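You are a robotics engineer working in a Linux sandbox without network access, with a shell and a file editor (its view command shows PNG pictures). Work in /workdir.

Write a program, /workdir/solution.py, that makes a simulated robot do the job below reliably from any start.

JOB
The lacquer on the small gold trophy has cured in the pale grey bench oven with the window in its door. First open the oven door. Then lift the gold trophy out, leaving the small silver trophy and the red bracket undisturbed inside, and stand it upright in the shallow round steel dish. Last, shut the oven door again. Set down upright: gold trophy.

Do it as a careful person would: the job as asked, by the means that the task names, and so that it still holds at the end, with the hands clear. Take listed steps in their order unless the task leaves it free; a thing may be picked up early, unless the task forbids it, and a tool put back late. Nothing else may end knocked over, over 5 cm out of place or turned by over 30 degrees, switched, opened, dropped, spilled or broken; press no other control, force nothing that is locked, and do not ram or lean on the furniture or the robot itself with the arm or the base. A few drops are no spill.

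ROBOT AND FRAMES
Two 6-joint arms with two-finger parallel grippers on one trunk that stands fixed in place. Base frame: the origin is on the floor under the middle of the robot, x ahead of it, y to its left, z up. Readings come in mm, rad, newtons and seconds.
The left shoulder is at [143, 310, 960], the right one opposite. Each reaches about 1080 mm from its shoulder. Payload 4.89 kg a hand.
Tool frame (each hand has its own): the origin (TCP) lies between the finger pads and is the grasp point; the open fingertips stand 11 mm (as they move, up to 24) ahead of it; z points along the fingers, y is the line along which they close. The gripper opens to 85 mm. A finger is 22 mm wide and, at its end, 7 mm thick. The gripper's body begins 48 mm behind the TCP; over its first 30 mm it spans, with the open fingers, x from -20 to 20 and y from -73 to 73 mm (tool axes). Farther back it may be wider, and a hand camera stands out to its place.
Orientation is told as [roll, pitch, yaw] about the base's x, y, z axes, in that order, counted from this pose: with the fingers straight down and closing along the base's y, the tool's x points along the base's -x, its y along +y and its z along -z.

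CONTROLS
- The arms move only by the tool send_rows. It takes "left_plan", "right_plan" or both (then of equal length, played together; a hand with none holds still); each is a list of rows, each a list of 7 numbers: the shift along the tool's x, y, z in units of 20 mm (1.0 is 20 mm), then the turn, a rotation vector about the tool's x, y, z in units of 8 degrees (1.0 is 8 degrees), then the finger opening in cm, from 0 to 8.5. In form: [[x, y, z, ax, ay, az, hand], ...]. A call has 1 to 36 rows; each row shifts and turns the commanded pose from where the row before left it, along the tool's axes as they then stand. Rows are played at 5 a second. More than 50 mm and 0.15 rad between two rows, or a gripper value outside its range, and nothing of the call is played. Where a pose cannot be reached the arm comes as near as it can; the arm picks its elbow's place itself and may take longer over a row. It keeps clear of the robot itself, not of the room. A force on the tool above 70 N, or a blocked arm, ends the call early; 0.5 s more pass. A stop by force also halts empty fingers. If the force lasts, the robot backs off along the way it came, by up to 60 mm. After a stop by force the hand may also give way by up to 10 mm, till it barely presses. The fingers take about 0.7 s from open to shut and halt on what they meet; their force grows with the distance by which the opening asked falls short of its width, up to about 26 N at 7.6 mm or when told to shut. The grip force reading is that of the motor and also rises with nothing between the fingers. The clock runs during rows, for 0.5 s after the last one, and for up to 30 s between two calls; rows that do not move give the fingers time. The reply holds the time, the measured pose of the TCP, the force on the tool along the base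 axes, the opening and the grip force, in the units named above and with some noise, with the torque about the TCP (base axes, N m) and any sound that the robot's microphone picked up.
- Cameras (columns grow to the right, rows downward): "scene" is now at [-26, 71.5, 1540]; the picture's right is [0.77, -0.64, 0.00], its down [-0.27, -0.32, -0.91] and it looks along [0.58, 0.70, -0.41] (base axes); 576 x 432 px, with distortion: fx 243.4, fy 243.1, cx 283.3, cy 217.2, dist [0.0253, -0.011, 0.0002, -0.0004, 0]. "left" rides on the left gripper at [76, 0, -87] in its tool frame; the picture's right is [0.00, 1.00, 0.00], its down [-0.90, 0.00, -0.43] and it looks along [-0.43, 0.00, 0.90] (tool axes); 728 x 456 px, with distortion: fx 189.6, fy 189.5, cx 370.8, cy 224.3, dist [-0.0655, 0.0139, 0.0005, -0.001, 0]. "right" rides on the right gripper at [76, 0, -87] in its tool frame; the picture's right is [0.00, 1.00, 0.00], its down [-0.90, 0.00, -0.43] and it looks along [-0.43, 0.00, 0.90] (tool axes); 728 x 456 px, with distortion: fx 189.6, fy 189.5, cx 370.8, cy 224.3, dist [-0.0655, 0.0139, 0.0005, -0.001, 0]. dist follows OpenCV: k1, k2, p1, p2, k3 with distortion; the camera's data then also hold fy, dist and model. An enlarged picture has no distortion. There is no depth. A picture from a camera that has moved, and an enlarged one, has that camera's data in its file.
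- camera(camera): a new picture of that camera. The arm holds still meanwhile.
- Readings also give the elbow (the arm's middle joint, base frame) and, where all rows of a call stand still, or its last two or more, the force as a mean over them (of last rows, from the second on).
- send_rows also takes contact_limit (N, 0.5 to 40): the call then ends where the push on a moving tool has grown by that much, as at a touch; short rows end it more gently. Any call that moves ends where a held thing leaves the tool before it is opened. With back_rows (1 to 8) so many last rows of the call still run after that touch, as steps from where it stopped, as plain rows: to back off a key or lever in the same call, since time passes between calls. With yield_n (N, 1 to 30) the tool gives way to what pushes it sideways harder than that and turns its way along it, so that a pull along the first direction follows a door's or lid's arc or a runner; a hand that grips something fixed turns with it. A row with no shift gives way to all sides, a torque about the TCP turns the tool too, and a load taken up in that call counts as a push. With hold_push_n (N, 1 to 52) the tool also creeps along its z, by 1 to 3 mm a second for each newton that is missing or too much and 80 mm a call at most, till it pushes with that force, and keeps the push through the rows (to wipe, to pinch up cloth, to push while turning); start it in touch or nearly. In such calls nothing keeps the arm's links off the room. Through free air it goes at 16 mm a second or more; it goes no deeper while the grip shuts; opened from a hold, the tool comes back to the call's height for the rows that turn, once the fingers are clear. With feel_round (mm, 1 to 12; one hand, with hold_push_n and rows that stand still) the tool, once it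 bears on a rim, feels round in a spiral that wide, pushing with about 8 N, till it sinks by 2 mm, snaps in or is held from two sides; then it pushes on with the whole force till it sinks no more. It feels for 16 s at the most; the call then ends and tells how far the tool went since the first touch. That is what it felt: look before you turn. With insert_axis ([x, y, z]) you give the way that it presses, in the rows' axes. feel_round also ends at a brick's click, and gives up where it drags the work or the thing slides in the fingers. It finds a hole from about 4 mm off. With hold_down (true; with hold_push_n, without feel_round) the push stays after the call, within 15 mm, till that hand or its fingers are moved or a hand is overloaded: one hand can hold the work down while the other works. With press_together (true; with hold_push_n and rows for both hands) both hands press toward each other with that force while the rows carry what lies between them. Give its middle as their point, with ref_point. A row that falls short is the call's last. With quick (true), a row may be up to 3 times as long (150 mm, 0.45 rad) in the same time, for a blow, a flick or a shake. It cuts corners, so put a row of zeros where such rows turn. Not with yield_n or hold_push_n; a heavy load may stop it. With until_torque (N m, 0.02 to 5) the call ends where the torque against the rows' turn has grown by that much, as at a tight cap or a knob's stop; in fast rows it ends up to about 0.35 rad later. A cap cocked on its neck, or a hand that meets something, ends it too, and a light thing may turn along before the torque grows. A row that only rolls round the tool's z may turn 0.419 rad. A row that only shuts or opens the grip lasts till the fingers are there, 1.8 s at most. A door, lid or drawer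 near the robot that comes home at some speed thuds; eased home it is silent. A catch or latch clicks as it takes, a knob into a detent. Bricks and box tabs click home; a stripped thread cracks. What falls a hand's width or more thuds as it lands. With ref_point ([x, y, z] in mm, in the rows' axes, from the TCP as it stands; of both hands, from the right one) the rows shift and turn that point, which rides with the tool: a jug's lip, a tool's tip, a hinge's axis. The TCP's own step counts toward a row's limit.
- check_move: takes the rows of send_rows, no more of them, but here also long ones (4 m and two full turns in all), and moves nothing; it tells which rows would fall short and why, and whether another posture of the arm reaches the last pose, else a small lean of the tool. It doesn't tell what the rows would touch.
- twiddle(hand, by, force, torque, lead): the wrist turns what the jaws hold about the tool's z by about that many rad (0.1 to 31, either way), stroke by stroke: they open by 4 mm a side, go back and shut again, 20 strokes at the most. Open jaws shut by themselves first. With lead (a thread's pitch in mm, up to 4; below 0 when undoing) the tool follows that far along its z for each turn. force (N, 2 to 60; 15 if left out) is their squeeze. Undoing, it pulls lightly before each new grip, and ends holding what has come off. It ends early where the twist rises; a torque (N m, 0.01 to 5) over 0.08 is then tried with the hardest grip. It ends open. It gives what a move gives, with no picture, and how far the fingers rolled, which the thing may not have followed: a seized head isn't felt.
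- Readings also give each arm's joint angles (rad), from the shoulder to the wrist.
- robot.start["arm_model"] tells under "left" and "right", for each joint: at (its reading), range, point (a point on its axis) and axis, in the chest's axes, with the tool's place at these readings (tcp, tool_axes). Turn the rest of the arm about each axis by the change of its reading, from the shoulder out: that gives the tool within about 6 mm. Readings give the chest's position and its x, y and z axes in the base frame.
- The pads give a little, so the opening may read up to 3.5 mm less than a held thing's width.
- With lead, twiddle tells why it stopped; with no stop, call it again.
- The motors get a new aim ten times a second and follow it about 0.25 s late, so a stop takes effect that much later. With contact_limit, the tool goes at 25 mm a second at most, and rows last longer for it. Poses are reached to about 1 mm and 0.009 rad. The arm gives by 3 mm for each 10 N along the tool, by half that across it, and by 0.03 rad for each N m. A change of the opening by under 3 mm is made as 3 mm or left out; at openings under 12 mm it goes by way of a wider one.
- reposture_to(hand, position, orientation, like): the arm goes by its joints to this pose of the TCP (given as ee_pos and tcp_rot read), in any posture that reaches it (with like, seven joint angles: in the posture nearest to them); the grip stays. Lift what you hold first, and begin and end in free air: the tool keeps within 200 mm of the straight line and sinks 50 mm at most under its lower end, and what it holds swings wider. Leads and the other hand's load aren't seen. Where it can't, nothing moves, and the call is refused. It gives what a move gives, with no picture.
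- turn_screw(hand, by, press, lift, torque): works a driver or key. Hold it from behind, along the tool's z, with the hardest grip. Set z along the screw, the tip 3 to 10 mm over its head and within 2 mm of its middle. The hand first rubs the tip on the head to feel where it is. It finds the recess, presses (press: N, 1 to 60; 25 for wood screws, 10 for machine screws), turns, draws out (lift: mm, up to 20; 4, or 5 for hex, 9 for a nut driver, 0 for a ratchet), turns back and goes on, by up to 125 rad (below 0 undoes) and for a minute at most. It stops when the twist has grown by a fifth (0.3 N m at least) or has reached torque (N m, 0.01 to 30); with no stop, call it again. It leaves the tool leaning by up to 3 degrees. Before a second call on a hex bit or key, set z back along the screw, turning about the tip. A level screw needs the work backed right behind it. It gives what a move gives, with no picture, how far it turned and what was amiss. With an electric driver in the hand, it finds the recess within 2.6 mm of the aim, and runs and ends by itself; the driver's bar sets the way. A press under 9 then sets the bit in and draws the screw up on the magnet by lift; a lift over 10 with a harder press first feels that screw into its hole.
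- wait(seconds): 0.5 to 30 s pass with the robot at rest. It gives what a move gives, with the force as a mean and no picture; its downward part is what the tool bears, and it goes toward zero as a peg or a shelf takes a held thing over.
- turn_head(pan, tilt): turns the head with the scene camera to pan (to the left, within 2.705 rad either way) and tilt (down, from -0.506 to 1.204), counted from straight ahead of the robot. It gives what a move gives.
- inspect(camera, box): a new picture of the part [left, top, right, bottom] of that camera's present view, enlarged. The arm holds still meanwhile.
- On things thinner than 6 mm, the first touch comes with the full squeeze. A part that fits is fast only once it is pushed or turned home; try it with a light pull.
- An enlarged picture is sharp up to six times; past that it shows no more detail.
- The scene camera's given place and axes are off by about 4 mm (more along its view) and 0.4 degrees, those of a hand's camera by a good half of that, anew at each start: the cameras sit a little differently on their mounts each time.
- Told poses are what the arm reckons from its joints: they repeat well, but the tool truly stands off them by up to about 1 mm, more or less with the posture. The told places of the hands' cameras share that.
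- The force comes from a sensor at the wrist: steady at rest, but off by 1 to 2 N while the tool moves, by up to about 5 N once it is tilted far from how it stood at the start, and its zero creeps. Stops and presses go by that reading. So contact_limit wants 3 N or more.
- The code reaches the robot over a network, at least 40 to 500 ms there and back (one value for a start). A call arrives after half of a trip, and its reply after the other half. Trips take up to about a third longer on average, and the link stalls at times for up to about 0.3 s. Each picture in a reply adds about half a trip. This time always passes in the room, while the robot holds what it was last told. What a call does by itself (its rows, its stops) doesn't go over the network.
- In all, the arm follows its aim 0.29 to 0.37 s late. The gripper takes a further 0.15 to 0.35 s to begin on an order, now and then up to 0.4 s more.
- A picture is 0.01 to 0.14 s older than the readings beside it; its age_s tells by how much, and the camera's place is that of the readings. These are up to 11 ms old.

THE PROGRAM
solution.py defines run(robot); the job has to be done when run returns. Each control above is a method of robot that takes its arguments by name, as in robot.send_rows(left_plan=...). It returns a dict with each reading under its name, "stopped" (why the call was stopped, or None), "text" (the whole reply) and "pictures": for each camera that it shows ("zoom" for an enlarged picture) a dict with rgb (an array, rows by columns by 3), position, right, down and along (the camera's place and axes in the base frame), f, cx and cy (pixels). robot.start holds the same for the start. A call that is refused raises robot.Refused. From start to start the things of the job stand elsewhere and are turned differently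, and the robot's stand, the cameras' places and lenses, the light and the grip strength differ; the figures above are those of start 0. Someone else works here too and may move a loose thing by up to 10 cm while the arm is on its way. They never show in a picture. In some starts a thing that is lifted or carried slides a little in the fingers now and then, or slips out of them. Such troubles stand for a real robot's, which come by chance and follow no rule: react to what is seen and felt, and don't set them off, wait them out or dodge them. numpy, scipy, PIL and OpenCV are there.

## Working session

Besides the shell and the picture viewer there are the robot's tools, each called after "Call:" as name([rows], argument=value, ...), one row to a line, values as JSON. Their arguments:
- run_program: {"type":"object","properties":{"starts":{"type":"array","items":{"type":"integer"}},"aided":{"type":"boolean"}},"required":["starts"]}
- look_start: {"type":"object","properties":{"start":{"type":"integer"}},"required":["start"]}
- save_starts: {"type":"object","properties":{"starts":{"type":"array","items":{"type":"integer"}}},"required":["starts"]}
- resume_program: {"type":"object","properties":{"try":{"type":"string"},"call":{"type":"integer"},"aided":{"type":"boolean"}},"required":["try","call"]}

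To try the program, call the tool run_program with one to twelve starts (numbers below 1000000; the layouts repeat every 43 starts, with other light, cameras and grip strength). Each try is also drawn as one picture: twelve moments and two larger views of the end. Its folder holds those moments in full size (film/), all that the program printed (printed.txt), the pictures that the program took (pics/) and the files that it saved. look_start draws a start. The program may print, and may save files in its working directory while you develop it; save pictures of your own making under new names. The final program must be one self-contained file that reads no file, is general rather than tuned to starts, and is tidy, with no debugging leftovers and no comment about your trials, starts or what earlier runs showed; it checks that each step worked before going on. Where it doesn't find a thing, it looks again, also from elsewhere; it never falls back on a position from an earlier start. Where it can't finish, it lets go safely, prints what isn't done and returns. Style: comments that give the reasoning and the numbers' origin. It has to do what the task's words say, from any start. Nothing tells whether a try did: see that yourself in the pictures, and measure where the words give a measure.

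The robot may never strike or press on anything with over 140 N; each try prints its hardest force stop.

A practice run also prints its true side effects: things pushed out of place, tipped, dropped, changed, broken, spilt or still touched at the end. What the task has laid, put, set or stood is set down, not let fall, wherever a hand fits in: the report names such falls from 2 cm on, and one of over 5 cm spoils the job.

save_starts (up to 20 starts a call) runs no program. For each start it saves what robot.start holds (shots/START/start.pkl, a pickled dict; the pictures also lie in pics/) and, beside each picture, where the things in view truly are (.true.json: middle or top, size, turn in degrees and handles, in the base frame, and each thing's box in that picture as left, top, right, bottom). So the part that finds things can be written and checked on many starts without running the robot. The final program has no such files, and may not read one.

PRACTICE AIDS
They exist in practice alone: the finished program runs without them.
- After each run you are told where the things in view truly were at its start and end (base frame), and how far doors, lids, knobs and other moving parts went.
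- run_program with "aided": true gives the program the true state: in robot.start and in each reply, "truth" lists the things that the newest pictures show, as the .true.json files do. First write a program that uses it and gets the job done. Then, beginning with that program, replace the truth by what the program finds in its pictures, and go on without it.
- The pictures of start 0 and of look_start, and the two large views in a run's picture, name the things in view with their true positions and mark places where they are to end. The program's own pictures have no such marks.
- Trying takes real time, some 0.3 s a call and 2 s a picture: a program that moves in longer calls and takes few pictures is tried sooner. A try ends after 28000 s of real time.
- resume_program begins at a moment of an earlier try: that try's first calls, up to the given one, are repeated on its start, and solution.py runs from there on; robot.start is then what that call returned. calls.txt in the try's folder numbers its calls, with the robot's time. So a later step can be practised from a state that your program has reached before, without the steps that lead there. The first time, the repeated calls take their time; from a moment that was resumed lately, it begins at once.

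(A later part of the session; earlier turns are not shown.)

```bash
cd /workdir; ls; ls dev dev/src; wc -l dev/src/*; cat dev/src/1_kin.py dev/src/2_room.py
```

```text
dev
pics
runs
shots
solution.py
start0
dev:
aided.py
build.py
cam.py
common.py
kin.py
layouts.json
layouts.py
lg.sh
lib0.py
logged.py
m1.py
m2.py
m3.py
model0.py
mont.py
off.py
ortho.py
sheet.py
sheet0.png
sheet1.png
sheet2.png
sol.py
src
study1.py
t1.py
t2.py
t3.py
t4.py
t5.py
t6.py
t7.py
t8.py
tab.py
v.png
x1.py
x10.py
x2.py
x3.py
x4.py
x5.py
x6.py
x7.py
x8.py
x9.py

dev/src:
1_kin.py
2_room.py
3_plan.py
4_sight.py
5_body.py
6_job.py
  166 dev/src/1_kin.py
  182 dev/src/2_room.py
  284 dev/src/3_plan.py
   34 dev/src/4_sight.py
  122 dev/src/5_body.py
  323 dev/src/6_job.py
 1111 total
"""Open the bench oven, stand the gold trophy in the steel dish, shut the oven.

The oven is narrow and its back lies near the end of the arms' reach, so no
fixed way of reaching in will do.  The program therefore

  * finds the oven and the loose things by fitting their outlines to pictures,
  * checks every move of the whole arm against a model of the place,
  * searches both arms and all their postures for the grasp with the most room,
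  * and looks and feels after each step whether it did what it should.

Units are mm and rad.  The oven's frame has its origin on the bench under the
door's hinge, x into the oven, y to the left and z up.
"""
import warnings
from collections import namedtuple
from dataclasses import dataclass, field, replace

import cv2
import numpy as np
from scipy import sparse
from scipy.optimize import least_squares
from scipy.sparse.linalg import spsolve
from scipy.spatial import cKDTree
from scipy.spatial.transform import Rotation

UP = np.array([0.0, 0.0, 1.0])
RANDOM = np.random.default_rng(0)


class Trouble(Exception):
    """A step could not be done; the text tells why."""


def dot(a, b):
    return (a * b).sum(-1)


def wrap(angle, middle=0.0):
    return (angle - middle + np.pi) % (2 * np.pi) - np.pi + middle


def turn_z(angle):
    c, s = np.cos(angle), np.sin(angle)
    return np.array([[c, -s, 0.0], [s, c, 0.0], [0.0, 0.0, 1.0]])


def ring(radius, z, count):
    angles = np.arange(count) * 2 * np.pi / count
    return np.c_[radius * np.cos(angles), radius * np.sin(angles), np.full(count, float(z))]


# ---------------------------------------------------------------------------
# Kinematics.  Lengths and ranges are those of robot.start["arm_model"].
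# ---------------------------------------------------------------------------

SIDE = {"left": 1, "right": -1}
OTHER = {"left": "right", "right": "left"}
UPPER_ARM, FOREARM, WRIST_1, WRIST_2, WRIST_3 = 425.0, 392.0, 127.0, 100.0, 242.0
WRIST_OFFSET = 134.0  # the wrist passes the first joint's axis at this distance
JOINT_RANGE = np.array([[-2.967, 2.967], [-1.658, 1.955], [0.035, 2.862],
                        [-1.152, 4.765], [-2.967, 2.967], [-3.054, 3.054]])
FULL_REACH = 816.5  # upper arm and forearm with the elbow at its end
TOOL_DOWN = np.diag([-1.0, 1.0, -1.0])  # the tool's axes at orientation [0, 0, 0]

# back: the arm leans backward over its shoulder, which puts its bulky first
# wrist joint on the other side of the hand.  over: the wrist stands above a
# level hand, not below it.
Posture = namedtuple("Posture", "hand back over")


def arm_base(hand):
    return np.array([60.0, 420.0 * SIDE[hand], 960.0])


def tool_axes(posture, poses):
    """The tool's axes for poses [x, y, z, yaw, pitch, roll].

    The fingers point along yaw and downward by pitch.  At roll 0 the camera is
    on the side of the wrist, which is the middle of the last joint's range.
    """
    yaw, pitch = poses[..., 3], poses[..., 4]
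    roll = poses[..., 5:6] + (0.0 if posture.over else np.pi)
    cy, sy, cp, sp = np.cos(yaw), np.sin(yaw), np.cos(pitch), np.sin(pitch)
    ahead = np.stack([cy * cp, sy * cp, -sp], -1)
    top = np.stack([cy * sp, sy * sp, cp], -1)
    right = np.stack([sy, -cy, 0 * sy], -1)
    cr, sr = np.cos(roll), np.sin(roll)
    return np.stack([cr * top + sr * right, cr * right - sr * top, ahead], -1)


def pose_of(posture, position, axes, near):
    """The inverse of tool_axes, with its angles close to those of the pose near."""
    ahead = axes[:, 2]
    yaw = wrap(np.arctan2(ahead[1], ahead[0]), near[3])
    pose = np.array([*position, yaw, -np.arcsin(ahead[2]), 0.0])
    top, right, _ = tool_axes(posture, pose).T
    pose[5] = wrap(np.arctan2(axes[:, 0] @ right, axes[:, 0] @ top), near[5])
    return pose


def axes_from_orientation(orientation):
    return Rotation.from_euler("xyz", orientation).as_matrix() @ TOOL_DOWN


def orientation_from_axes(axes):
    with warnings.catch_warnings():  # a level tool is in gimbal lock; any solution will do
        warnings.simplefilter("ignore")
        return Rotation.from_matrix(axes @ TOOL_DOWN).as_euler("xyz")


# shoulder, elbow, wrist1, wrist2: joint centres.  out: the axis of the arm's
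# parallel joints, from wrist2 toward wrist1.  neck: from wrist2 toward the tool.
Links = namedtuple("Links", "shoulder elbow wrist1 wrist2 out neck")


def forward(hand, joints):
    """The tool's position and axes, and the links, for six joint angles."""
    side, (q0, q1, q2, q3, q4, q5) = SIDE[hand], joints
    ahead, left, _ = turn_z(-side * q0).T
    out, base = side * left, arm_base(hand)
    elbow = base + (WRIST_1 - WRIST_OFFSET) * out + UPPER_ARM * (np.sin(q1) * ahead + np.cos(q1) * UP)
    wrist1 = elbow + FOREARM * (np.sin(q1 + q2) * ahead + np.cos(q1 + q2) * UP)
    neck = np.cos(q1 + q2 - q3) * ahead - np.sin(q1 + q2 - q3) * UP
    z = -out * np.cos(q4) - np.cross(neck, left) * np.sin(q4)
    x = Rotation.from_rotvec(-side * z * q5).apply(-neck)
    links = Links(base, elbow, wrist1, wrist1 - WRIST_1 * out, out, neck)
    return links.wrist2 + WRIST_2 * neck + WRIST_3 * z, np.c_[x, np.cross(z, x), z], links


def inverse(posture, poses):
    """Joint angles and links for many poses, and their slack in mm.

    The slack is negative where a pose is out of reach, beyond a joint's range
    or so near a singularity that the joints would have to race.
    """
    side, base = SIDE[posture.hand], arm_base(posture.hand)
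    x, _, z = np.moveaxis(tool_axes(posture, poses * [1, 1, 1, 1, 1, 0]), -1, 0)
    wrist3 = poses[:, :3] - WRIST_3 * z - base
    radius = np.hypot(wrist3[:, 0], wrist3[:, 1])
    skew = np.arcsin(np.minimum(WRIST_OFFSET / radius, 1))
    heading = wrap(np.arctan2(wrist3[:, 1], wrist3[:, 0]) + side * (np.pi - skew if posture.back else skew))
    ahead = np.c_[np.cos(heading), np.sin(heading), 0 * heading]
    left = np.c_[-ahead[:, 1], ahead[:, 0], 0 * heading]
    out = side * left
    q4 = np.arccos(np.clip(-dot(z, out), -0.9999, 0.9999)) * (1 if posture.over == posture.back else -1)
    neck = np.cross(z, left) / np.sin(q4)[:, None]
    wrist2 = wrist3 - WRIST_2 * neck
    reach = np.hypot(dot(wrist2, ahead), wrist2[:, 2])
    q2 = np.arccos(np.clip((reach ** 2 - UPPER_ARM ** 2 - FOREARM ** 2) / (2 * UPPER_ARM * FOREARM), -1, 1))
    q1 = (np.arctan2(dot(wrist2, ahead), wrist2[:, 2])
          - np.arctan2(FOREARM * np.sin(q2), UPPER_ARM + FOREARM * np.cos(q2)))
    q3 = wrap(q1 + q2 - np.arctan2(-neck[:, 2], dot(neck, ahead)), JOINT_RANGE[3].mean())
    q5 = np.arctan2(side * dot(np.cross(neck, x), z), -dot(neck, x)) - side * poses[:, 5]
    joints = np.c_[-side * heading, q1, q2, q3, q4, q5]

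    # These limits are known exactly, so little slack is worth much room: 1 mm of
    # reach as much as 5 mm.  The reach also stands for the stretched elbow's range.
    spare = np.minimum(joints - JOINT_RANGE[:, 0], JOINT_RANGE[:, 1] - joints)
    spare[:, 2] = JOINT_RANGE[2, 1] - q2
    slack = np.c_[5 * (FULL_REACH - reach), radius - WRIST_OFFSET - 10,
                  300 * spare, 200 * (np.abs(np.sin(q4)) - 0.15)]
    elbow = (base + (WRIST_1 - WRIST_OFFSET) * out
             + UPPER_ARM * (np.sin(q1)[:, None] * ahead + np.cos(q1)[:, None] * UP))
    return joints, Links(base, elbow, base + wrist2 + WRIST_1 * out, base + wrist2, out, neck), slack


# ---------------------------------------------------------------------------
# Shapes.  The robot is a set of balls [x, y, z, radius]; the room is a distance
# field.  The robot's outline was gauged by touch and holds to about 2 mm.
# ---------------------------------------------------------------------------

def balls(centres, radius):
    return np.c_[np.reshape(centres, (-1, 3)), np.full(np.size(centres) // 3, float(radius))]


def finger_tip(opening):
    """How far the fingertips stand ahead of the TCP."""
    return np.interp(opening, [0, 25, 55, 85], [24, 23, 19, 11])


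def hand_balls(opening):
    """Gripper, camera and last wrist joint in the tool's frame."""
    half, tip = opening / 2, finger_tip(opening)
    knuckle = np.array([half + 25, tip - 50])
    heel = np.array([np.interp(opening, [0, 25, 85], [57, 62, 62]), np.interp(opening, [0, 85], [-63, -88])])
    quarter = [(7.5, half + 3.5, tip - 3.5, 4.5), (5.5, half + 5.5, tip - 11, 6),
               (4.5, half + 6.8, tip - 21, 7), (4.5, half + 7, tip - 31, 7),
               (6, half + 16, tip - 41, 8), (6, *knuckle, 8)]
    quarter += [(6, *(knuckle + share * (heel - knuckle)), 7) for share in (0.33, 0.67, 1)]
    middle = [(0, half + 2, tip - 54, 15), (0, half / 2 + 8, tip / 2 - 62, 17.5), (0, 15, -72, 19.5),
              (0, 26, -90, 19.5), (-41, 5, -96, 13), (-41, 5, -111, 13)]
    return np.vstack([
        [np.multiply(ball, (x, y, 1, 1)) for ball in quarter for x in (1, -1) for y in (1, -1)],
        [np.multiply(ball, (1, y, 1, 1)) for ball in middle for y in (1, -1)],
        balls([(x, y, z) for x, z in ((78, -90), (89, -106), (74, -111)) for y in (5, -5)], 10),
        balls([(44, 0, -112), (60, 0, -106)], 13),
        balls(ring(24, -108, 8), 14), balls([(0, 0, z) for z in (-130, -152, -174)], 38.5),
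        balls([(0, 0, z) for z in (-200, -228, -256)], 41.5), balls(ring(25, -284, 8), 17)])


HAND_TABLE = np.array([hand_balls(opening) for opening in range(86)])


def arm_balls(links, ahead):
    """Centres and radii of the balls from the shoulder to the second wrist joint."""
    shoulder, elbow, wrist1, wrist2, out, neck = links
    upper = (elbow + (WRIST_OFFSET - WRIST_1) * out - shoulder) / UPPER_ARM
    fore = (wrist1 - elbow) / FOREARM
    across = np.cross(neck, ahead)
    parts = [(shoulder + 0 * out + k * UP, 82) for k in (0, -80)] + [(shoulder - 120 * out, 86)]
    parts += [(shoulder - 135 * out + k * upper, 54) for k in (110, 160, 210, 260, 310)]
    parts += [(shoulder - 122 * out + k * upper, 86) for k in (50, 372, 408)]
    parts += [(elbow - 16 * out + k * fore, 70) for k in (-15, 30, 78)]
    parts += [(elbow + k * fore, 42) for k in (150, 185, 220, 255)]
    parts += [(wrist1 + 5 * out + k * fore, 60.5) for k in (-63, -28, 7)]
    parts += [(wrist2 + k * out, 40) for k in (30, 60)] + [(wrist2 + k * neck, 41.5) for k in (-14, 16, 46)]
    parts += [(wrist2 - 42 * neck + u * ahead + v * across, 17) for u, v, _ in ring(25, 0, 8)]
    return np.stack([centre for centre, _ in parts], -2), np.array([radius for _, radius in parts], float)


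# The trophies meet the fingers as a plain cone, from the block to the rim.
TROPHY_HEIGHT, FOOT_RADIUS, RIM_RADIUS = 104.0, 14.0, 23.3
TROPHY_BALLS = np.vstack([balls(ring(8.5, 5, 4), 5.5), balls(ring(17.5, 98, 8), 6.5),
                          [(0, 0, z, FOOT_RADIUS + 0.09 * z) for z in (20, 38, 58, 80)]])
DISH_RADIUS, DISH_HEIGHT, DISH_FLOOR = 62.0, 27.0, 4.0
SHELF = 96.0
HANDLE = np.array([-35.0, -330.0, 0.0])  # the upright bar, with the door shut
DOOR_STOP = np.radians(110)

# Boxes (low corner, high corner) in the oven's frame.
DOOR_BOXES = [((0, -360, 18), (24, 0, 330))]
HANDLE_BOXES = [((-40, -335, 112), (-30, -325, 252)), ((-40, -335, 112), (0, -325, 126)),
                ((-40, -335, 238), (0, -325, 252))]
FIXED_BOXES = [
    ((-180, -3000, -900), (600, 3000, 0)),  # bench
    ((27, -30, 0), (380, 0, 330)), ((26, -510, 0), (380, -330, 330)),  # sides
    ((27, -510, 300), (380, 0, 330)), ((30, -510, 0), (380, 0, SHELF)),  # roof; shelf and all below it
    ((345, -3000, 0), (600, 3000, 2000)), ((220, -200, 330), (380, 0, 400)),  # back and wall; flue
    ((-4, -462, 173), (27, -408, 227)), ((8, -480, 42), (27, -390, 78)),  # dial and buttons, with a margin
    # Keep out of the rest of the bench, where other people's things stand.
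    ((50, -3000, 0), (600, -705, 90)), ((120, -3000, 0), (600, -770, 330)), ((-180, -3000, 0), (600, -1010, 170)),
    ((-130, 210, 0), (600, 3000, 30)), ((50, 310, 0), (600, 3000, 260))]
TRUNK = (np.array([-80.0, 0.0, 300.0]), np.array([-80.0, 0.0, 1560.0]), 150.0)  # with the head


def corner_distance(*gaps):
    """Signed distance to a shape that is bounded on its own along each of several axes."""
    outside = sum(np.maximum(gap, 0) ** 2 for gap in gaps)
    return np.sqrt(outside) + np.minimum(np.maximum.reduce(gaps), 0)


def box_distance(points, low, high):
    return corner_distance(*(np.maximum(a - p, p - b) for p, a, b in zip(points, low, high)))


def rod_distance(points, start, end, radius):
    along, offset = end - start, points - start
    share = np.clip(dot(offset, along) / dot(along, along), 0, 1)
    return np.linalg.norm(offset - share[..., None] * along, axis=-1) - radius


def turned(points, origin, angle):
    """Points [x, y, z] as seen from a frame that stands at origin and is turned about z."""
    x, y = points[0] - np.float32(origin[0]), points[1] - np.float32(origin[1])
    c, s = np.float32(np.cos(angle)), np.float32(np.sin(angle))
    return c * x + s * y, c * y - s * x, points[2]


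def trophy_distance(points, foot):
    x, y, z = (p - np.float32(f) for p, f in zip(points, foot))
    radius = FOOT_RADIUS + (RIM_RADIUS - FOOT_RADIUS) * np.clip(z / (TROPHY_HEIGHT - 3), 0, 1)
    return corner_distance(np.hypot(x, y) - radius, np.maximum(-z, z - TROPHY_HEIGHT))


@dataclass
class Room:
    """What is known of the place.  The things are given in the oven's frame."""
    origin: np.ndarray  # of the oven's frame, in the base frame
    yaw: float
    door: float = 0.0  # how far it is open; may be one angle for each pose tested
    gold: np.ndarray = None  # the middle of its foot
    silver: np.ndarray = None
    bracket: np.ndarray = None  # x, y and turn
    dish: np.ndarray = None  # the middle of its floor
    handle_held: bool = False
    parked: dict = field(default_factory=dict)  # joint angles of the arms as they stand

    def to_base(self, points):
        return self.origin + np.asarray(points, float) @ turn_z(self.yaw).T

    def to_oven(self, points):
        return (np.asarray(points, float) - self.origin) @ turn_z(self.yaw)

    def distance(self, points):
        """From points of the base frame, shaped (poses, balls, 3), to the nearest thing."""
        points = np.ascontiguousarray(np.moveaxis(self.to_oven(points), -1, 0), np.float32)
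        on_door = turned(points, (0, 0), -np.reshape(self.door, (-1, 1)))
        found = [box_distance(points, *box) for box in FIXED_BOXES]
        found += [box_distance(on_door, *box) for box in DOOR_BOXES + HANDLE_BOXES[self.handle_held:]]
        if self.gold is not None:
            found.append(trophy_distance(points, self.gold) + 1.5)  # brushing this one does no harm
        if self.silver is not None:
            found.append(trophy_distance(points, self.silver))
        if self.bracket is not None:
            local = turned(points, self.bracket, self.bracket[2])
            found.append(box_distance(local, (-40, -20, SHELF), (40, 20, SHELF + 45)))
        if self.dish is not None:
            x, y, z = turned(points, self.dish, 0)
            found.append(corner_distance(np.hypot(x, y) - DISH_RADIUS, z - DISH_HEIGHT))
        return np.minimum.reduce(found)

    def gaps(self, posture, poses, opening, load=None):
        """The room that each part of an arm has at each pose, and the pose's slack.

        load: balls in the tool's frame for what the hand carries.
        """
        _, links, slack = inverse(posture, poses)
        axes = tool_axes(posture, poses)
        hand = HAND_TABLE[np.broadcast_to(np.round(opening).astype(int), len(poses))]
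        if load is not None:
            hand = np.concatenate([hand, np.broadcast_to(load, (len(poses), *load.shape[-2:]))], 1)
        on_hand = poses[:, None, :3] + hand[..., :3] @ axes.transpose(0, 2, 1)
        on_arm, arm_radii = arm_balls(links, axes[..., 2])
        centres = np.concatenate([on_hand, on_arm], 1)
        radii = np.r_[hand[0, :, 3], arm_radii]
        to_room = self.distance(centres) - radii

        # The robot guards against meeting itself, so a sample of the balls is
        # enough here to keep the plan from running into that guard.
        rods = [TRUNK]
        if OTHER[posture.hand] in self.parked:
            tcp, _, other = forward(OTHER[posture.hand], self.parked[OTHER[posture.hand]])
            rods += [(other.shoulder - 125 * other.out, other.elbow - 118 * other.out, 90),
                     (other.elbow, other.wrist1, 70), (other.wrist2, other.wrist2 + WRIST_2 * other.neck, 70),
                     (other.wrist2 + WRIST_2 * other.neck, tcp, 90)]
        some = np.flatnonzero(radii > 38)[::2]
        some = np.r_[some, 0, 3, 32, 35, 50]  # with fingertips, heels and camera
        to_robot = np.minimum.reduce([rod_distance(centres[:, some], *rod) for rod in rods]) - radii[some]
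        near_wrist = [32, 35, 44, 47, 50, 53, 64, 66]  # heels, the box under the hand, camera, flange
        own = [(links.elbow, links.wrist1, 62), (links.shoulder - 125 * links.out, links.elbow - 118 * links.out, 70)]
        to_own = np.minimum.reduce([rod_distance(centres[:, near_wrist], a[:, None], b[:, None], radius)
                                    for a, b, radius in own]) - radii[near_wrist]
        return np.c_[to_room, to_robot - 5, to_own, slack]

    def clearance(self, posture, poses, opening, load=None):
        return self.gaps(posture, poses, opening, load).min(1)
```

```bash
cd /workdir; cat dev/src/3_plan.py dev/src/4_sight.py dev/src/5_body.py
```

```text
# ---------------------------------------------------------------------------
# Paths.  A path is an array of poses; gaps is a function as Room.gaps of poses.
# ---------------------------------------------------------------------------

POSE_SCALE = np.array([1, 1, 1, 220, 220, 140.0])  # how far a turn by 1 rad moves the hand's parts
LEAST_ROOM = 1.0  # no path is taken that has less


def lengths(steps):
    return np.linalg.norm(steps * POSE_SCALE, axis=-1)


def straight(start, goal, step):
    return np.linspace(start, goal, int(lengths(goal - start) / step) + 2)


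def respace(path, steps):
    """The same path with its poses apart by about steps, given for each old pose."""
    steps = np.broadcast_to(steps, len(path))
    count = np.r_[0, np.cumsum(lengths(np.diff(path, axis=0)) * (1 / steps[1:] + 1 / steps[:-1]) / 2)]
    marks = np.linspace(0, count[-1], int(count[-1]) + 3)
    return np.array([np.interp(marks, count, column) for column in path.T]).T


def free_steps(gaps, lines, floor):
    """How many poses of each line have at least floor of room, counted from its beginning."""
    free = gaps(lines.reshape(-1, 6)).min(1).reshape(lines.shape[:2]) >= floor
    return np.cumprod(free, axis=1).sum(1)


def is_free(gaps, start, goal, floor):
    line = straight(start, goal, 8)
    return all(gaps(poses).min() >= floor for poses in (line[::6], line))  # a coarse test settles most


def explore(gaps, start, goal, floor, rounds):
    """A rough path with at least floor of room, from two random trees, or None."""
    def branch(tree, node):
        return [] if node < 0 else branch(tree, parents[tree][node]) + [nodes[tree][node]]

    nodes, parents, tried = [start[None], goal[None]], [[-1], [-1]], set()
    margin = np.array([250, 250, 200, 0.7, 0.5, 0.5])
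    low, high = np.minimum(start, goal) - margin, np.maximum(start, goal) + margin
    for turn in range(rounds):
        tree = turn % 2
        own, other = nodes[tree], nodes[1 - tree]
        index = cKDTree(own * POSE_SCALE)
        apart, nearest = index.query(other[-300:] * POSE_SCALE)
        pairs = np.c_[nearest, np.arange(len(other))[-300:]][np.argsort(apart), ::1 - 2 * tree]
        for a, b in [pair for pair in map(tuple, pairs) if pair not in tried][:3]:
            tried.add((a, b))
            if is_free(gaps, nodes[0][a], nodes[1][b], floor):
                return np.array(branch(0, a) + branch(1, b)[::-1])
        # Aims lie anywhere, or near the tree, where a narrow way is found sooner.
        near = own[RANDOM.integers(len(own), size=100)]
        aims = np.r_[RANDOM.uniform(low, high, (30, 6)), near + RANDOM.normal(0, 40, near.shape) / POSE_SCALE]
        roots = index.query(aims * POSE_SCALE)[1]
        steps = aims - own[roots]
        steps *= (RANDOM.uniform(2, 12, len(aims)) / lengths(steps))[:, None]
        lines = own[roots, None] + np.arange(1, 6)[:, None] * steps[:, None]
        reached = free_steps(gaps, lines, floor)
        grown = np.flatnonzero(reached)
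        nodes[tree] = np.r_[own, lines[grown, reached[grown] - 1]]
        parents[tree] += list(roots[grown])
    return None


def shorten(gaps, path, floor):
    """Leave out the corners that a straight line can skip."""
    kept = [0]
    while kept[-1] < len(path) - 1:
        ends = range(len(path) - 1, kept[-1] + 1, -1)
        kept.append(next((k for k in ends if is_free(gaps, path[kept[-1]], path[k], floor)), kept[-1] + 1))
    return path[kept]


def relax(gaps, path, rounds):
    """Pull a path taut while all that is near pushes it away (Newton's method).

    The push grows with the fourth power of nearness: in the open the path keeps
    some 40 mm off, and in a narrow place it takes the middle.
    """
    def nearness(gap):
        """The cost of a gap with its slope and bend; inside a thing it goes on as a parabola."""
        distance, depth = np.maximum(gap, 0) + 6, np.maximum(-gap, 0)
        cost = 0.08 * (40 / distance) ** 4
        slope, bend = -4 * cost / distance, 20 * cost / distance ** 2
        return cost - slope * depth + bend * depth ** 2 / 2, slope - bend * depth, bend

    def energy(path):
        return (lengths(np.diff(path, axis=0)) ** 2 / spans).sum() / 2 + shares @ nearness(gaps(path[1:-1]))[0].sum(1)

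    path = respace(path, 10.0)
    most = 2 * len(path) + 20
    for _ in range(rounds):
        path = respace(path, np.clip(gaps(path).min(1), 7, 30))
        inner, count = path[1:-1], len(path) - 2
        if count > most:  # it is caught in something and only gets longer
            break
        steps = np.diff(path, axis=0) * POSE_SCALE
        spans = np.linalg.norm(steps, axis=1) + 1e-6
        shares = (spans[1:] + spans[:-1]) / 2
        nudges = np.r_[np.zeros((1, 6)), np.diag(0.5 / POSE_SCALE)]
        probed = gaps((inner + nudges[:, None]).reshape(-1, 6)).reshape(7, count, -1)
        slopes = np.clip((probed[1:] - probed[0]) / 0.5, -8, 8)  # a joint's angle may jump
        _, push, stiffness = (term * shares[:, None] for term in nearness(probed[0]))
        headings = steps / spans[:, None]
        gradient = np.einsum("inm,nm->ni", slopes, push) + headings[:-1] - headings[1:]
        blocks = np.einsum("inm,jnm,nm->nij", slopes, slopes, stiffness)
        along = headings[:-1] + headings[1:]  # poses must not slide along the path, past a narrow place
        blocks += along[:, :, None] * along[:, None] * (1 + 10 * np.einsum("nii->n", blocks))[:, None, None]
        pull = np.repeat(1 / spans, 6)
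        hessian = (sparse.block_diag(blocks)
                   + sparse.diags([pull[6:] + pull[:-6] + 1e-4, -pull[6:-6], -pull[6:-6]], [0, 6, -6], (6 * count,) * 2))
        shift = -spsolve(hessian.tocsc(), gradient.ravel()).reshape(count, 6)
        shift *= np.minimum(1, 30 / (np.linalg.norm(shift, axis=1, keepdims=True) + 1e-9))
        shift = np.pad(shift / POSE_SCALE, ((1, 1), (0, 0)))
        better = min((path + size * shift for size in (1.5, 0.6, 0.2, 0.05, 0)), key=energy)
        path, moved = better, lengths(better - path).max()
        if moved < 0.1:
            break
    return path


def find_path(gaps, start, goal, hint=None):
    """A smooth path with much room, its poses the closer the less room they have; or None.

    hint: a path that led nearly from start to goal before.
    """
    def rough_paths():
        if hint is not None:
            yield np.r_[[start], hint[1:-1], [goal]]
        # Searching among slightly shrunken obstacles widens the narrow ways; relax restores the room.
        for floor, rounds in ((8, 60), (0, 100), (-4, 200), (-7, 200), (-4, 300)):
            floor = min(floor, ends - 4)
            rough = explore(gaps, start, goal, floor, rounds)
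            if rough is not None:
                yield shorten(gaps, rough, floor)

    ends = gaps(np.array([start, goal])).min()
    best, best_room = None, min(LEAST_ROOM, ends - 1)
    for rough in rough_paths():
        path = relax(gaps, rough, rounds=50)
        room = gaps(respace(path, 3.0)).min()
        if room > best_room:
            best, best_room = path, room
        if room > min(0.6 * ends, ends - 1, 7):
            break
    return None if best is None else respace(best, np.clip(1.2 * gaps(best).min(1), 5, 30))


def evolve(merit, low, high, first=600, rounds=14):
    """The best values between low and high for merit, and their merit."""
    low, high = np.array(low, float), np.array(high, float)
    values = RANDOM.uniform(low, high, (first, len(low)))
    merits = merit(values)
    for spread in np.geomspace(0.12, 0.004, rounds):
        best = np.argsort(-merits)[:14]
        values, merits = values[best], merits[best]
        # Differences between good values lead along the narrow valleys.
        a, b, c = values[RANDOM.integers(len(values), size=(3, 140))]
        young = a + RANDOM.normal(0, 0.6, (140, 1)) * (b - c) + RANDOM.normal(0, spread, a.shape) * (high - low)
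        young = np.clip(young, low, high)
        values, merits = np.r_[values, young], np.r_[merits, merit(young)]
    return values[merits.argmax()], merits.max()


def comfort(room):
    """What so much room is worth: much at first, little beyond a finger's width."""
    return np.where(room > 0, -30 / (np.abs(room) + 2), -15 + room)


# ---------------------------------------------------------------------------
# Grasps
# ---------------------------------------------------------------------------

POSTURES = [Posture(hand, back, over) for back in (False, True) for hand in SIDE for over in (True, False)]
GRIP_WIDTH = 40.0  # about where the fingers stand on the trophy

# height: above its foot, where the tool's axis meets the trophy's.  short: how
# far the TCP stays short of that point.  opening: of the fingers on the way in.
Grasp = namedtuple("Grasp", "posture yaw pitch roll height short opening")


def grasp_poses(room, grasp, foot, yaw=None):
    """The poses that hold a trophy standing at foot; the fields of grasp may be arrays."""
    yaw = room.yaw + (grasp.yaw if yaw is None else yaw)
    yaw, pitch, roll, height, short = np.broadcast_arrays(yaw, grasp.pitch, grasp.roll, grasp.height, grasp.short)
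    ahead = np.stack([np.cos(yaw) * np.cos(pitch), np.sin(yaw) * np.cos(pitch), -np.sin(pitch)], -1)
    position = room.to_base(foot) + height[..., None] * UP - short[..., None] * ahead
    return np.concatenate([position, np.stack([yaw, pitch, roll], -1)], -1)


def tilt_of(roll):
    """How far a roll tilts the line along which the fingers close."""
    return roll - np.pi * np.round(roll / np.pi)


def insecurity(grasp):
    """What speaks against a grasp, in the units of comfort.

    The pads should cover the cup well, close level, and be above the trophy's
    centre of weight.  They are 22 mm wide and end 21 mm beyond the TCP.
    """
    tilt = np.abs(tilt_of(grasp.roll))
    upper_pad = grasp.height + RIM_RADIUS * np.sin(tilt)
    return ((np.maximum(grasp.short - 3, 0) / 12) ** 3 + (tilt / 0.14) ** 2
            + (np.maximum(upper_pad - 92, 0) / 16) ** 4 + (np.maximum(78 - grasp.height, 0) / 45) ** 2)


def best_grasp(room, posture, target=None):
    """The best grasp of the gold trophy in a posture, and its merit.

    With a target, the same hold must be able to stand the trophy there.
    """
    emptied = replace(room, gold=None)

    def merit(values):
        grasp = Grasp(posture, *values.T[:6])
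        worth = comfort(room.clearance(posture, grasp_poses(room, grasp, room.gold), grasp.opening))
        if target is not None:
            there = grasp_poses(room, grasp, target, yaw=values[:, 6])
            worth += comfort(emptied.clearance(posture, there, np.maximum(grasp.opening, 60)))
        return worth - insecurity(grasp)

    found = []
    for roll in (0, np.pi, -np.pi):  # the camera may be above or below the hand
        values, worth = evolve(merit, [-1.35, -0.45, roll - 0.3, 25, -4, 44, -1.4],
                               [1.35, 0.8, roll + 0.3, 110, 22, 85, 1.4])
        found.append((Grasp(posture, *values[:6]), worth))
    return max(found, key=lambda pair: pair[1])


# ---------------------------------------------------------------------------
# The door
# ---------------------------------------------------------------------------

HANDLE_OPENING = 30.0  # 10 mm on each side of the bar, and a finger still fits between bar and door
HANDLE_MIDDLE = 182.0

# poses: where the hand holds the bar at each of the door's angles.
Swing = namedtuple("Swing", "posture angles poses merit")


def swing_for(room, posture, pitch, angles):
    """The best way for one hand to hold the bar over these angles, as far as it can.

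    The round bar turns freely in the pads, so the hand's yaw is free at each
    angle; dynamic programming picks the smooth course with the most room.
    """
    yaws = room.yaw + np.arange(-2.6, 1.3, 0.06)
    poses = np.zeros((len(angles), len(yaws), 6))
    poses[..., :3] = room.to_base([turn_z(-angle) @ HANDLE + HANDLE_MIDDLE * UP for angle in angles])[:, None]
    poses[..., 3], poses[..., 4] = yaws, pitch
    swinging = replace(room, door=np.repeat(angles, len(yaws)), handle_held=True)
    rooms = swinging.clearance(posture, poses.reshape(-1, 6), HANDLE_OPENING).reshape(poses.shape[:2])
    worth = np.where(rooms > 3, comfort(rooms) - pitch, -np.inf)  # a level hand pulls best
    jump = np.abs(np.subtract.outer(np.arange(len(yaws)), np.arange(len(yaws))))
    toll = np.where(jump <= 2, 0.15 * jump ** 2, np.inf)
    total, links = worth[0], []
    for row in worth[1:]:
        options = total - toll
        if not np.isfinite(options.max(1) + row).any():
            break
        links.append(options.argmax(1))
        total = options.max(1) + row
    if not np.isfinite(total).any():
        return Swing(posture, angles[:0], poses[:0, 0], -np.inf)
    course = [total.argmax()]
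    for link in links[::-1]:
        course.insert(0, link[course[0]])
    return Swing(posture, angles[:len(course)], poses[range(len(course)), course], total.max() / len(course))


def swings(room, goal):
    """The ways to swing the door toward the angle goal, the farthest and roomiest first."""
    angles = np.linspace(room.door, goal, int(abs(goal - room.door) / 0.04) + 2)
    found = [swing_for(room, posture, pitch, angles)
             for posture in POSTURES if not posture.back for pitch in (0.0, 0.3, 0.6, 0.9)]
    # A change of posture takes a little time, so the arm's first one wins a tie.
    return sorted((swing for swing in found if len(swing.angles) > 1),
                  key=lambda swing: -0.3 * len(swing.angles) - swing.merit + 0.3 * swing.posture.over)




# ---------------------------------------------------------------------------
# Pictures
# ---------------------------------------------------------------------------

CAMERA_PLACE = np.array([76.0, 0.0, -87.0])  # of a hand's camera, in the tool's frame


def box_corners(low, high):
    return np.array([(x, y, z) for x in (low[0], high[0]) for y in (low[1], high[1]) for z in (low[2], high[2])], float)


class Camera:
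    """A camera as it is told: its place, its axes (right, down, along) and its lens."""

    def __init__(self, picture):
        self.position = np.array(picture["position"], float)
        self.axes = np.c_[picture["right"], picture["down"], picture["along"]]
        self.focal = np.array([picture["f"], picture.get("fy", picture["f"])])
        self.centre = np.array([picture["cx"], picture["cy"]])
        self.size = np.array(picture["rgb"].shape[1::-1])
        self.bend = picture.get("dist", (0, 0))[:2]

    def box_round(self, points):
        """The part of the picture that shows these points, as [left, top, right, bottom]."""
        local = (points - self.position) @ self.axes
        flat = np.clip(local[:, :2] / np.maximum(local[:, 2:], 1), -2.2, 2.2)
        square = np.minimum((flat ** 2).sum(1, keepdims=True), 4)
        pixels = self.centre + self.focal * flat * (1 + self.bend[0] * square + self.bend[1] * square ** 2)
        low, high = np.clip([pixels.min(0), pixels.max(0)], 0, self.size)
        span = self.size * np.clip(((high - low) / self.size).max(), 1 / 6, 1)  # sharp up to six times
        corner = np.clip((low + high - span) / 2, 0, self.size - span)
        return [int(value) for value in (*corner, *(corner + span))]
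# ---------------------------------------------------------------------------
# Driving the arms
# ---------------------------------------------------------------------------

# For (back, over): joint angles in free air, above the oven and its door, from
# which an arm sets out.  Leaning forward, the hand looks down at the bench.
HOMES = {(False, False): (0.09, -0.62, 2.02, 2.57, 1.66, 0), (False, True): (0.09, -0.3, 1.36, -0.91, -1.66, 0),
         (True, False): (-2.6, -0.6, 0.5, 1.9, -1.2, 0), (True, True): (-2.6, -0.6, 0.5, 4.3, 1.2, 0)}


def home_joints(posture):
    return np.array(HOMES[posture.back, posture.over])


def home_pose(posture):
    return pose_of(posture, *forward(posture.hand, home_joints(posture))[:2], near=np.zeros(6))


class Arm:
    """One arm.  Rows are steps from the pose last commanded, so that is kept here."""

    def __init__(self, body, hand):
        self.body, self.hand = body, hand
        self.posture = Posture(hand, False, False)  # as it stands at the start, fingers down
        self.opening = 85.0
        self.load = None  # what the hand carries, as balls in the tool's frame
        self.position, self.axes = self.measured()
        self.adrift = True  # the commanded pose is known only as well as the arm reached it

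    def reading(self, name):
        return self.body.reply[f"{self.hand}_{name}"]

    def measured(self):
        return np.array(self.reading("ee_pos"), float), axes_from_orientation(self.reading("tcp_rot"))

    def joints(self):
        return np.delete(self.reading("joint angles"), 2)  # the third of the seven never moves

    def width(self):
        return self.reading("gripper_width")

    def pose(self):
        near = [0, 0, 0, 0, 0, -SIDE[self.hand] * self.joints()[5]]
        return pose_of(self.posture, self.position, self.axes, near)

    def follow(self, path, opening=None, **options):
        """Go through these poses, a row each where that is allowed.  False if the arm was stopped."""
        if opening is not None:
            self.opening = float(opening)
        rows, position, axes = [], self.position, self.axes
        for goal, goal_axes in zip(path[:, :3], tool_axes(self.posture, path)):
            turn = Rotation.from_matrix(axes.T @ goal_axes).as_rotvec()
            parts = 1 + int(max(np.linalg.norm(goal - position) / 45, np.linalg.norm(turn) / 0.14))
            shift = (goal - position) / parts
            for _ in range(parts):
                row = [*(shift @ axes / 20), *(np.degrees(turn) / parts / 8), self.opening / 10]
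                position, axes = position + shift, axes @ Rotation.from_rotvec(turn / parts).as_matrix()
                rows.append((row, position, axes))
        for first in range(0, len(rows), 36):
            part = rows[first:first + 36]
            reply = self.body.call("send_rows", **{f"{self.hand}_plan": [row for row, _, _ in part]}, **options)
            if reply["stopped"] or "out of reach" in reply["text"]:
                self.position, self.axes = self.measured()  # the robot goes on from where it stopped
                self.adrift = True
                return False
            _, self.position, self.axes = part[-1]
        return True

    def grip(self, opening):
        self.follow(np.tile(self.pose(), (3, 1)), opening)

    def reposture(self, joints):
        position, axes, _ = forward(self.hand, joints)
        self.body.call("reposture_to", hand=self.hand, position=position.tolist(),
                       orientation=orientation_from_axes(axes).tolist(), like=np.insert(joints, 2, 0).tolist())
        self.position, self.axes, self.adrift = position, axes, False
        if np.abs(self.joints() - joints).max() > 0.2:
            raise Trouble(f"the {self.hand} arm did not take the posture asked")

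    def change_posture(self, posture):
        """From its home pose in one posture to that in another.

        The arm stands upright, swings round by the outside, away from the head,
        flips its wrist up there, and leans over again.
        """
        def upright(posture):
            front = Posture(self.hand, False, posture.over != posture.back)  # the same sense of the wrist
            return np.r_[home_joints(posture)[0], 0.0, 0.5, home_joints(front)[3:]]

        stages = [home_joints(self.posture), upright(self.posture), upright(posture), home_joints(posture)]
        for start, goal, steps in zip(stages, stages[1:], (2, 5, 2)):  # an odd number skips the straight wrist
            for joints in np.linspace(start, goal, steps + 1)[1:]:
                self.reposture(joints)
        self.posture = posture


class Body:
    """The robot with its newest readings."""

    def __init__(self, robot):
        self.robot, self.reply = robot, robot.start
        self.arms = {hand: Arm(self, hand) for hand in SIDE}
        self.cameras = {name: Camera(picture) for name, picture in robot.start["pictures"].items()}
        self.camera_turns = {hand: arm.axes.T @ self.cameras[hand].axes for hand, arm in self.arms.items()}

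    def camera(self, name):
        """A camera as it stands now."""
        camera = self.cameras[name]
        if name in self.arms:
            position, axes = self.arms[name].measured()
            camera.position, camera.axes = position + axes @ CAMERA_PLACE, axes @ self.camera_turns[name]
        return camera

    def call(self, control, **arguments):
        try:
            reply = getattr(self.robot, control)(**arguments)
        except self.robot.Refused as refusal:
            raise Trouble(f"{control} was refused: {refusal}") from refusal
        self.reply = {**self.reply, **reply}  # a picture's reply has no readings
        return reply
```

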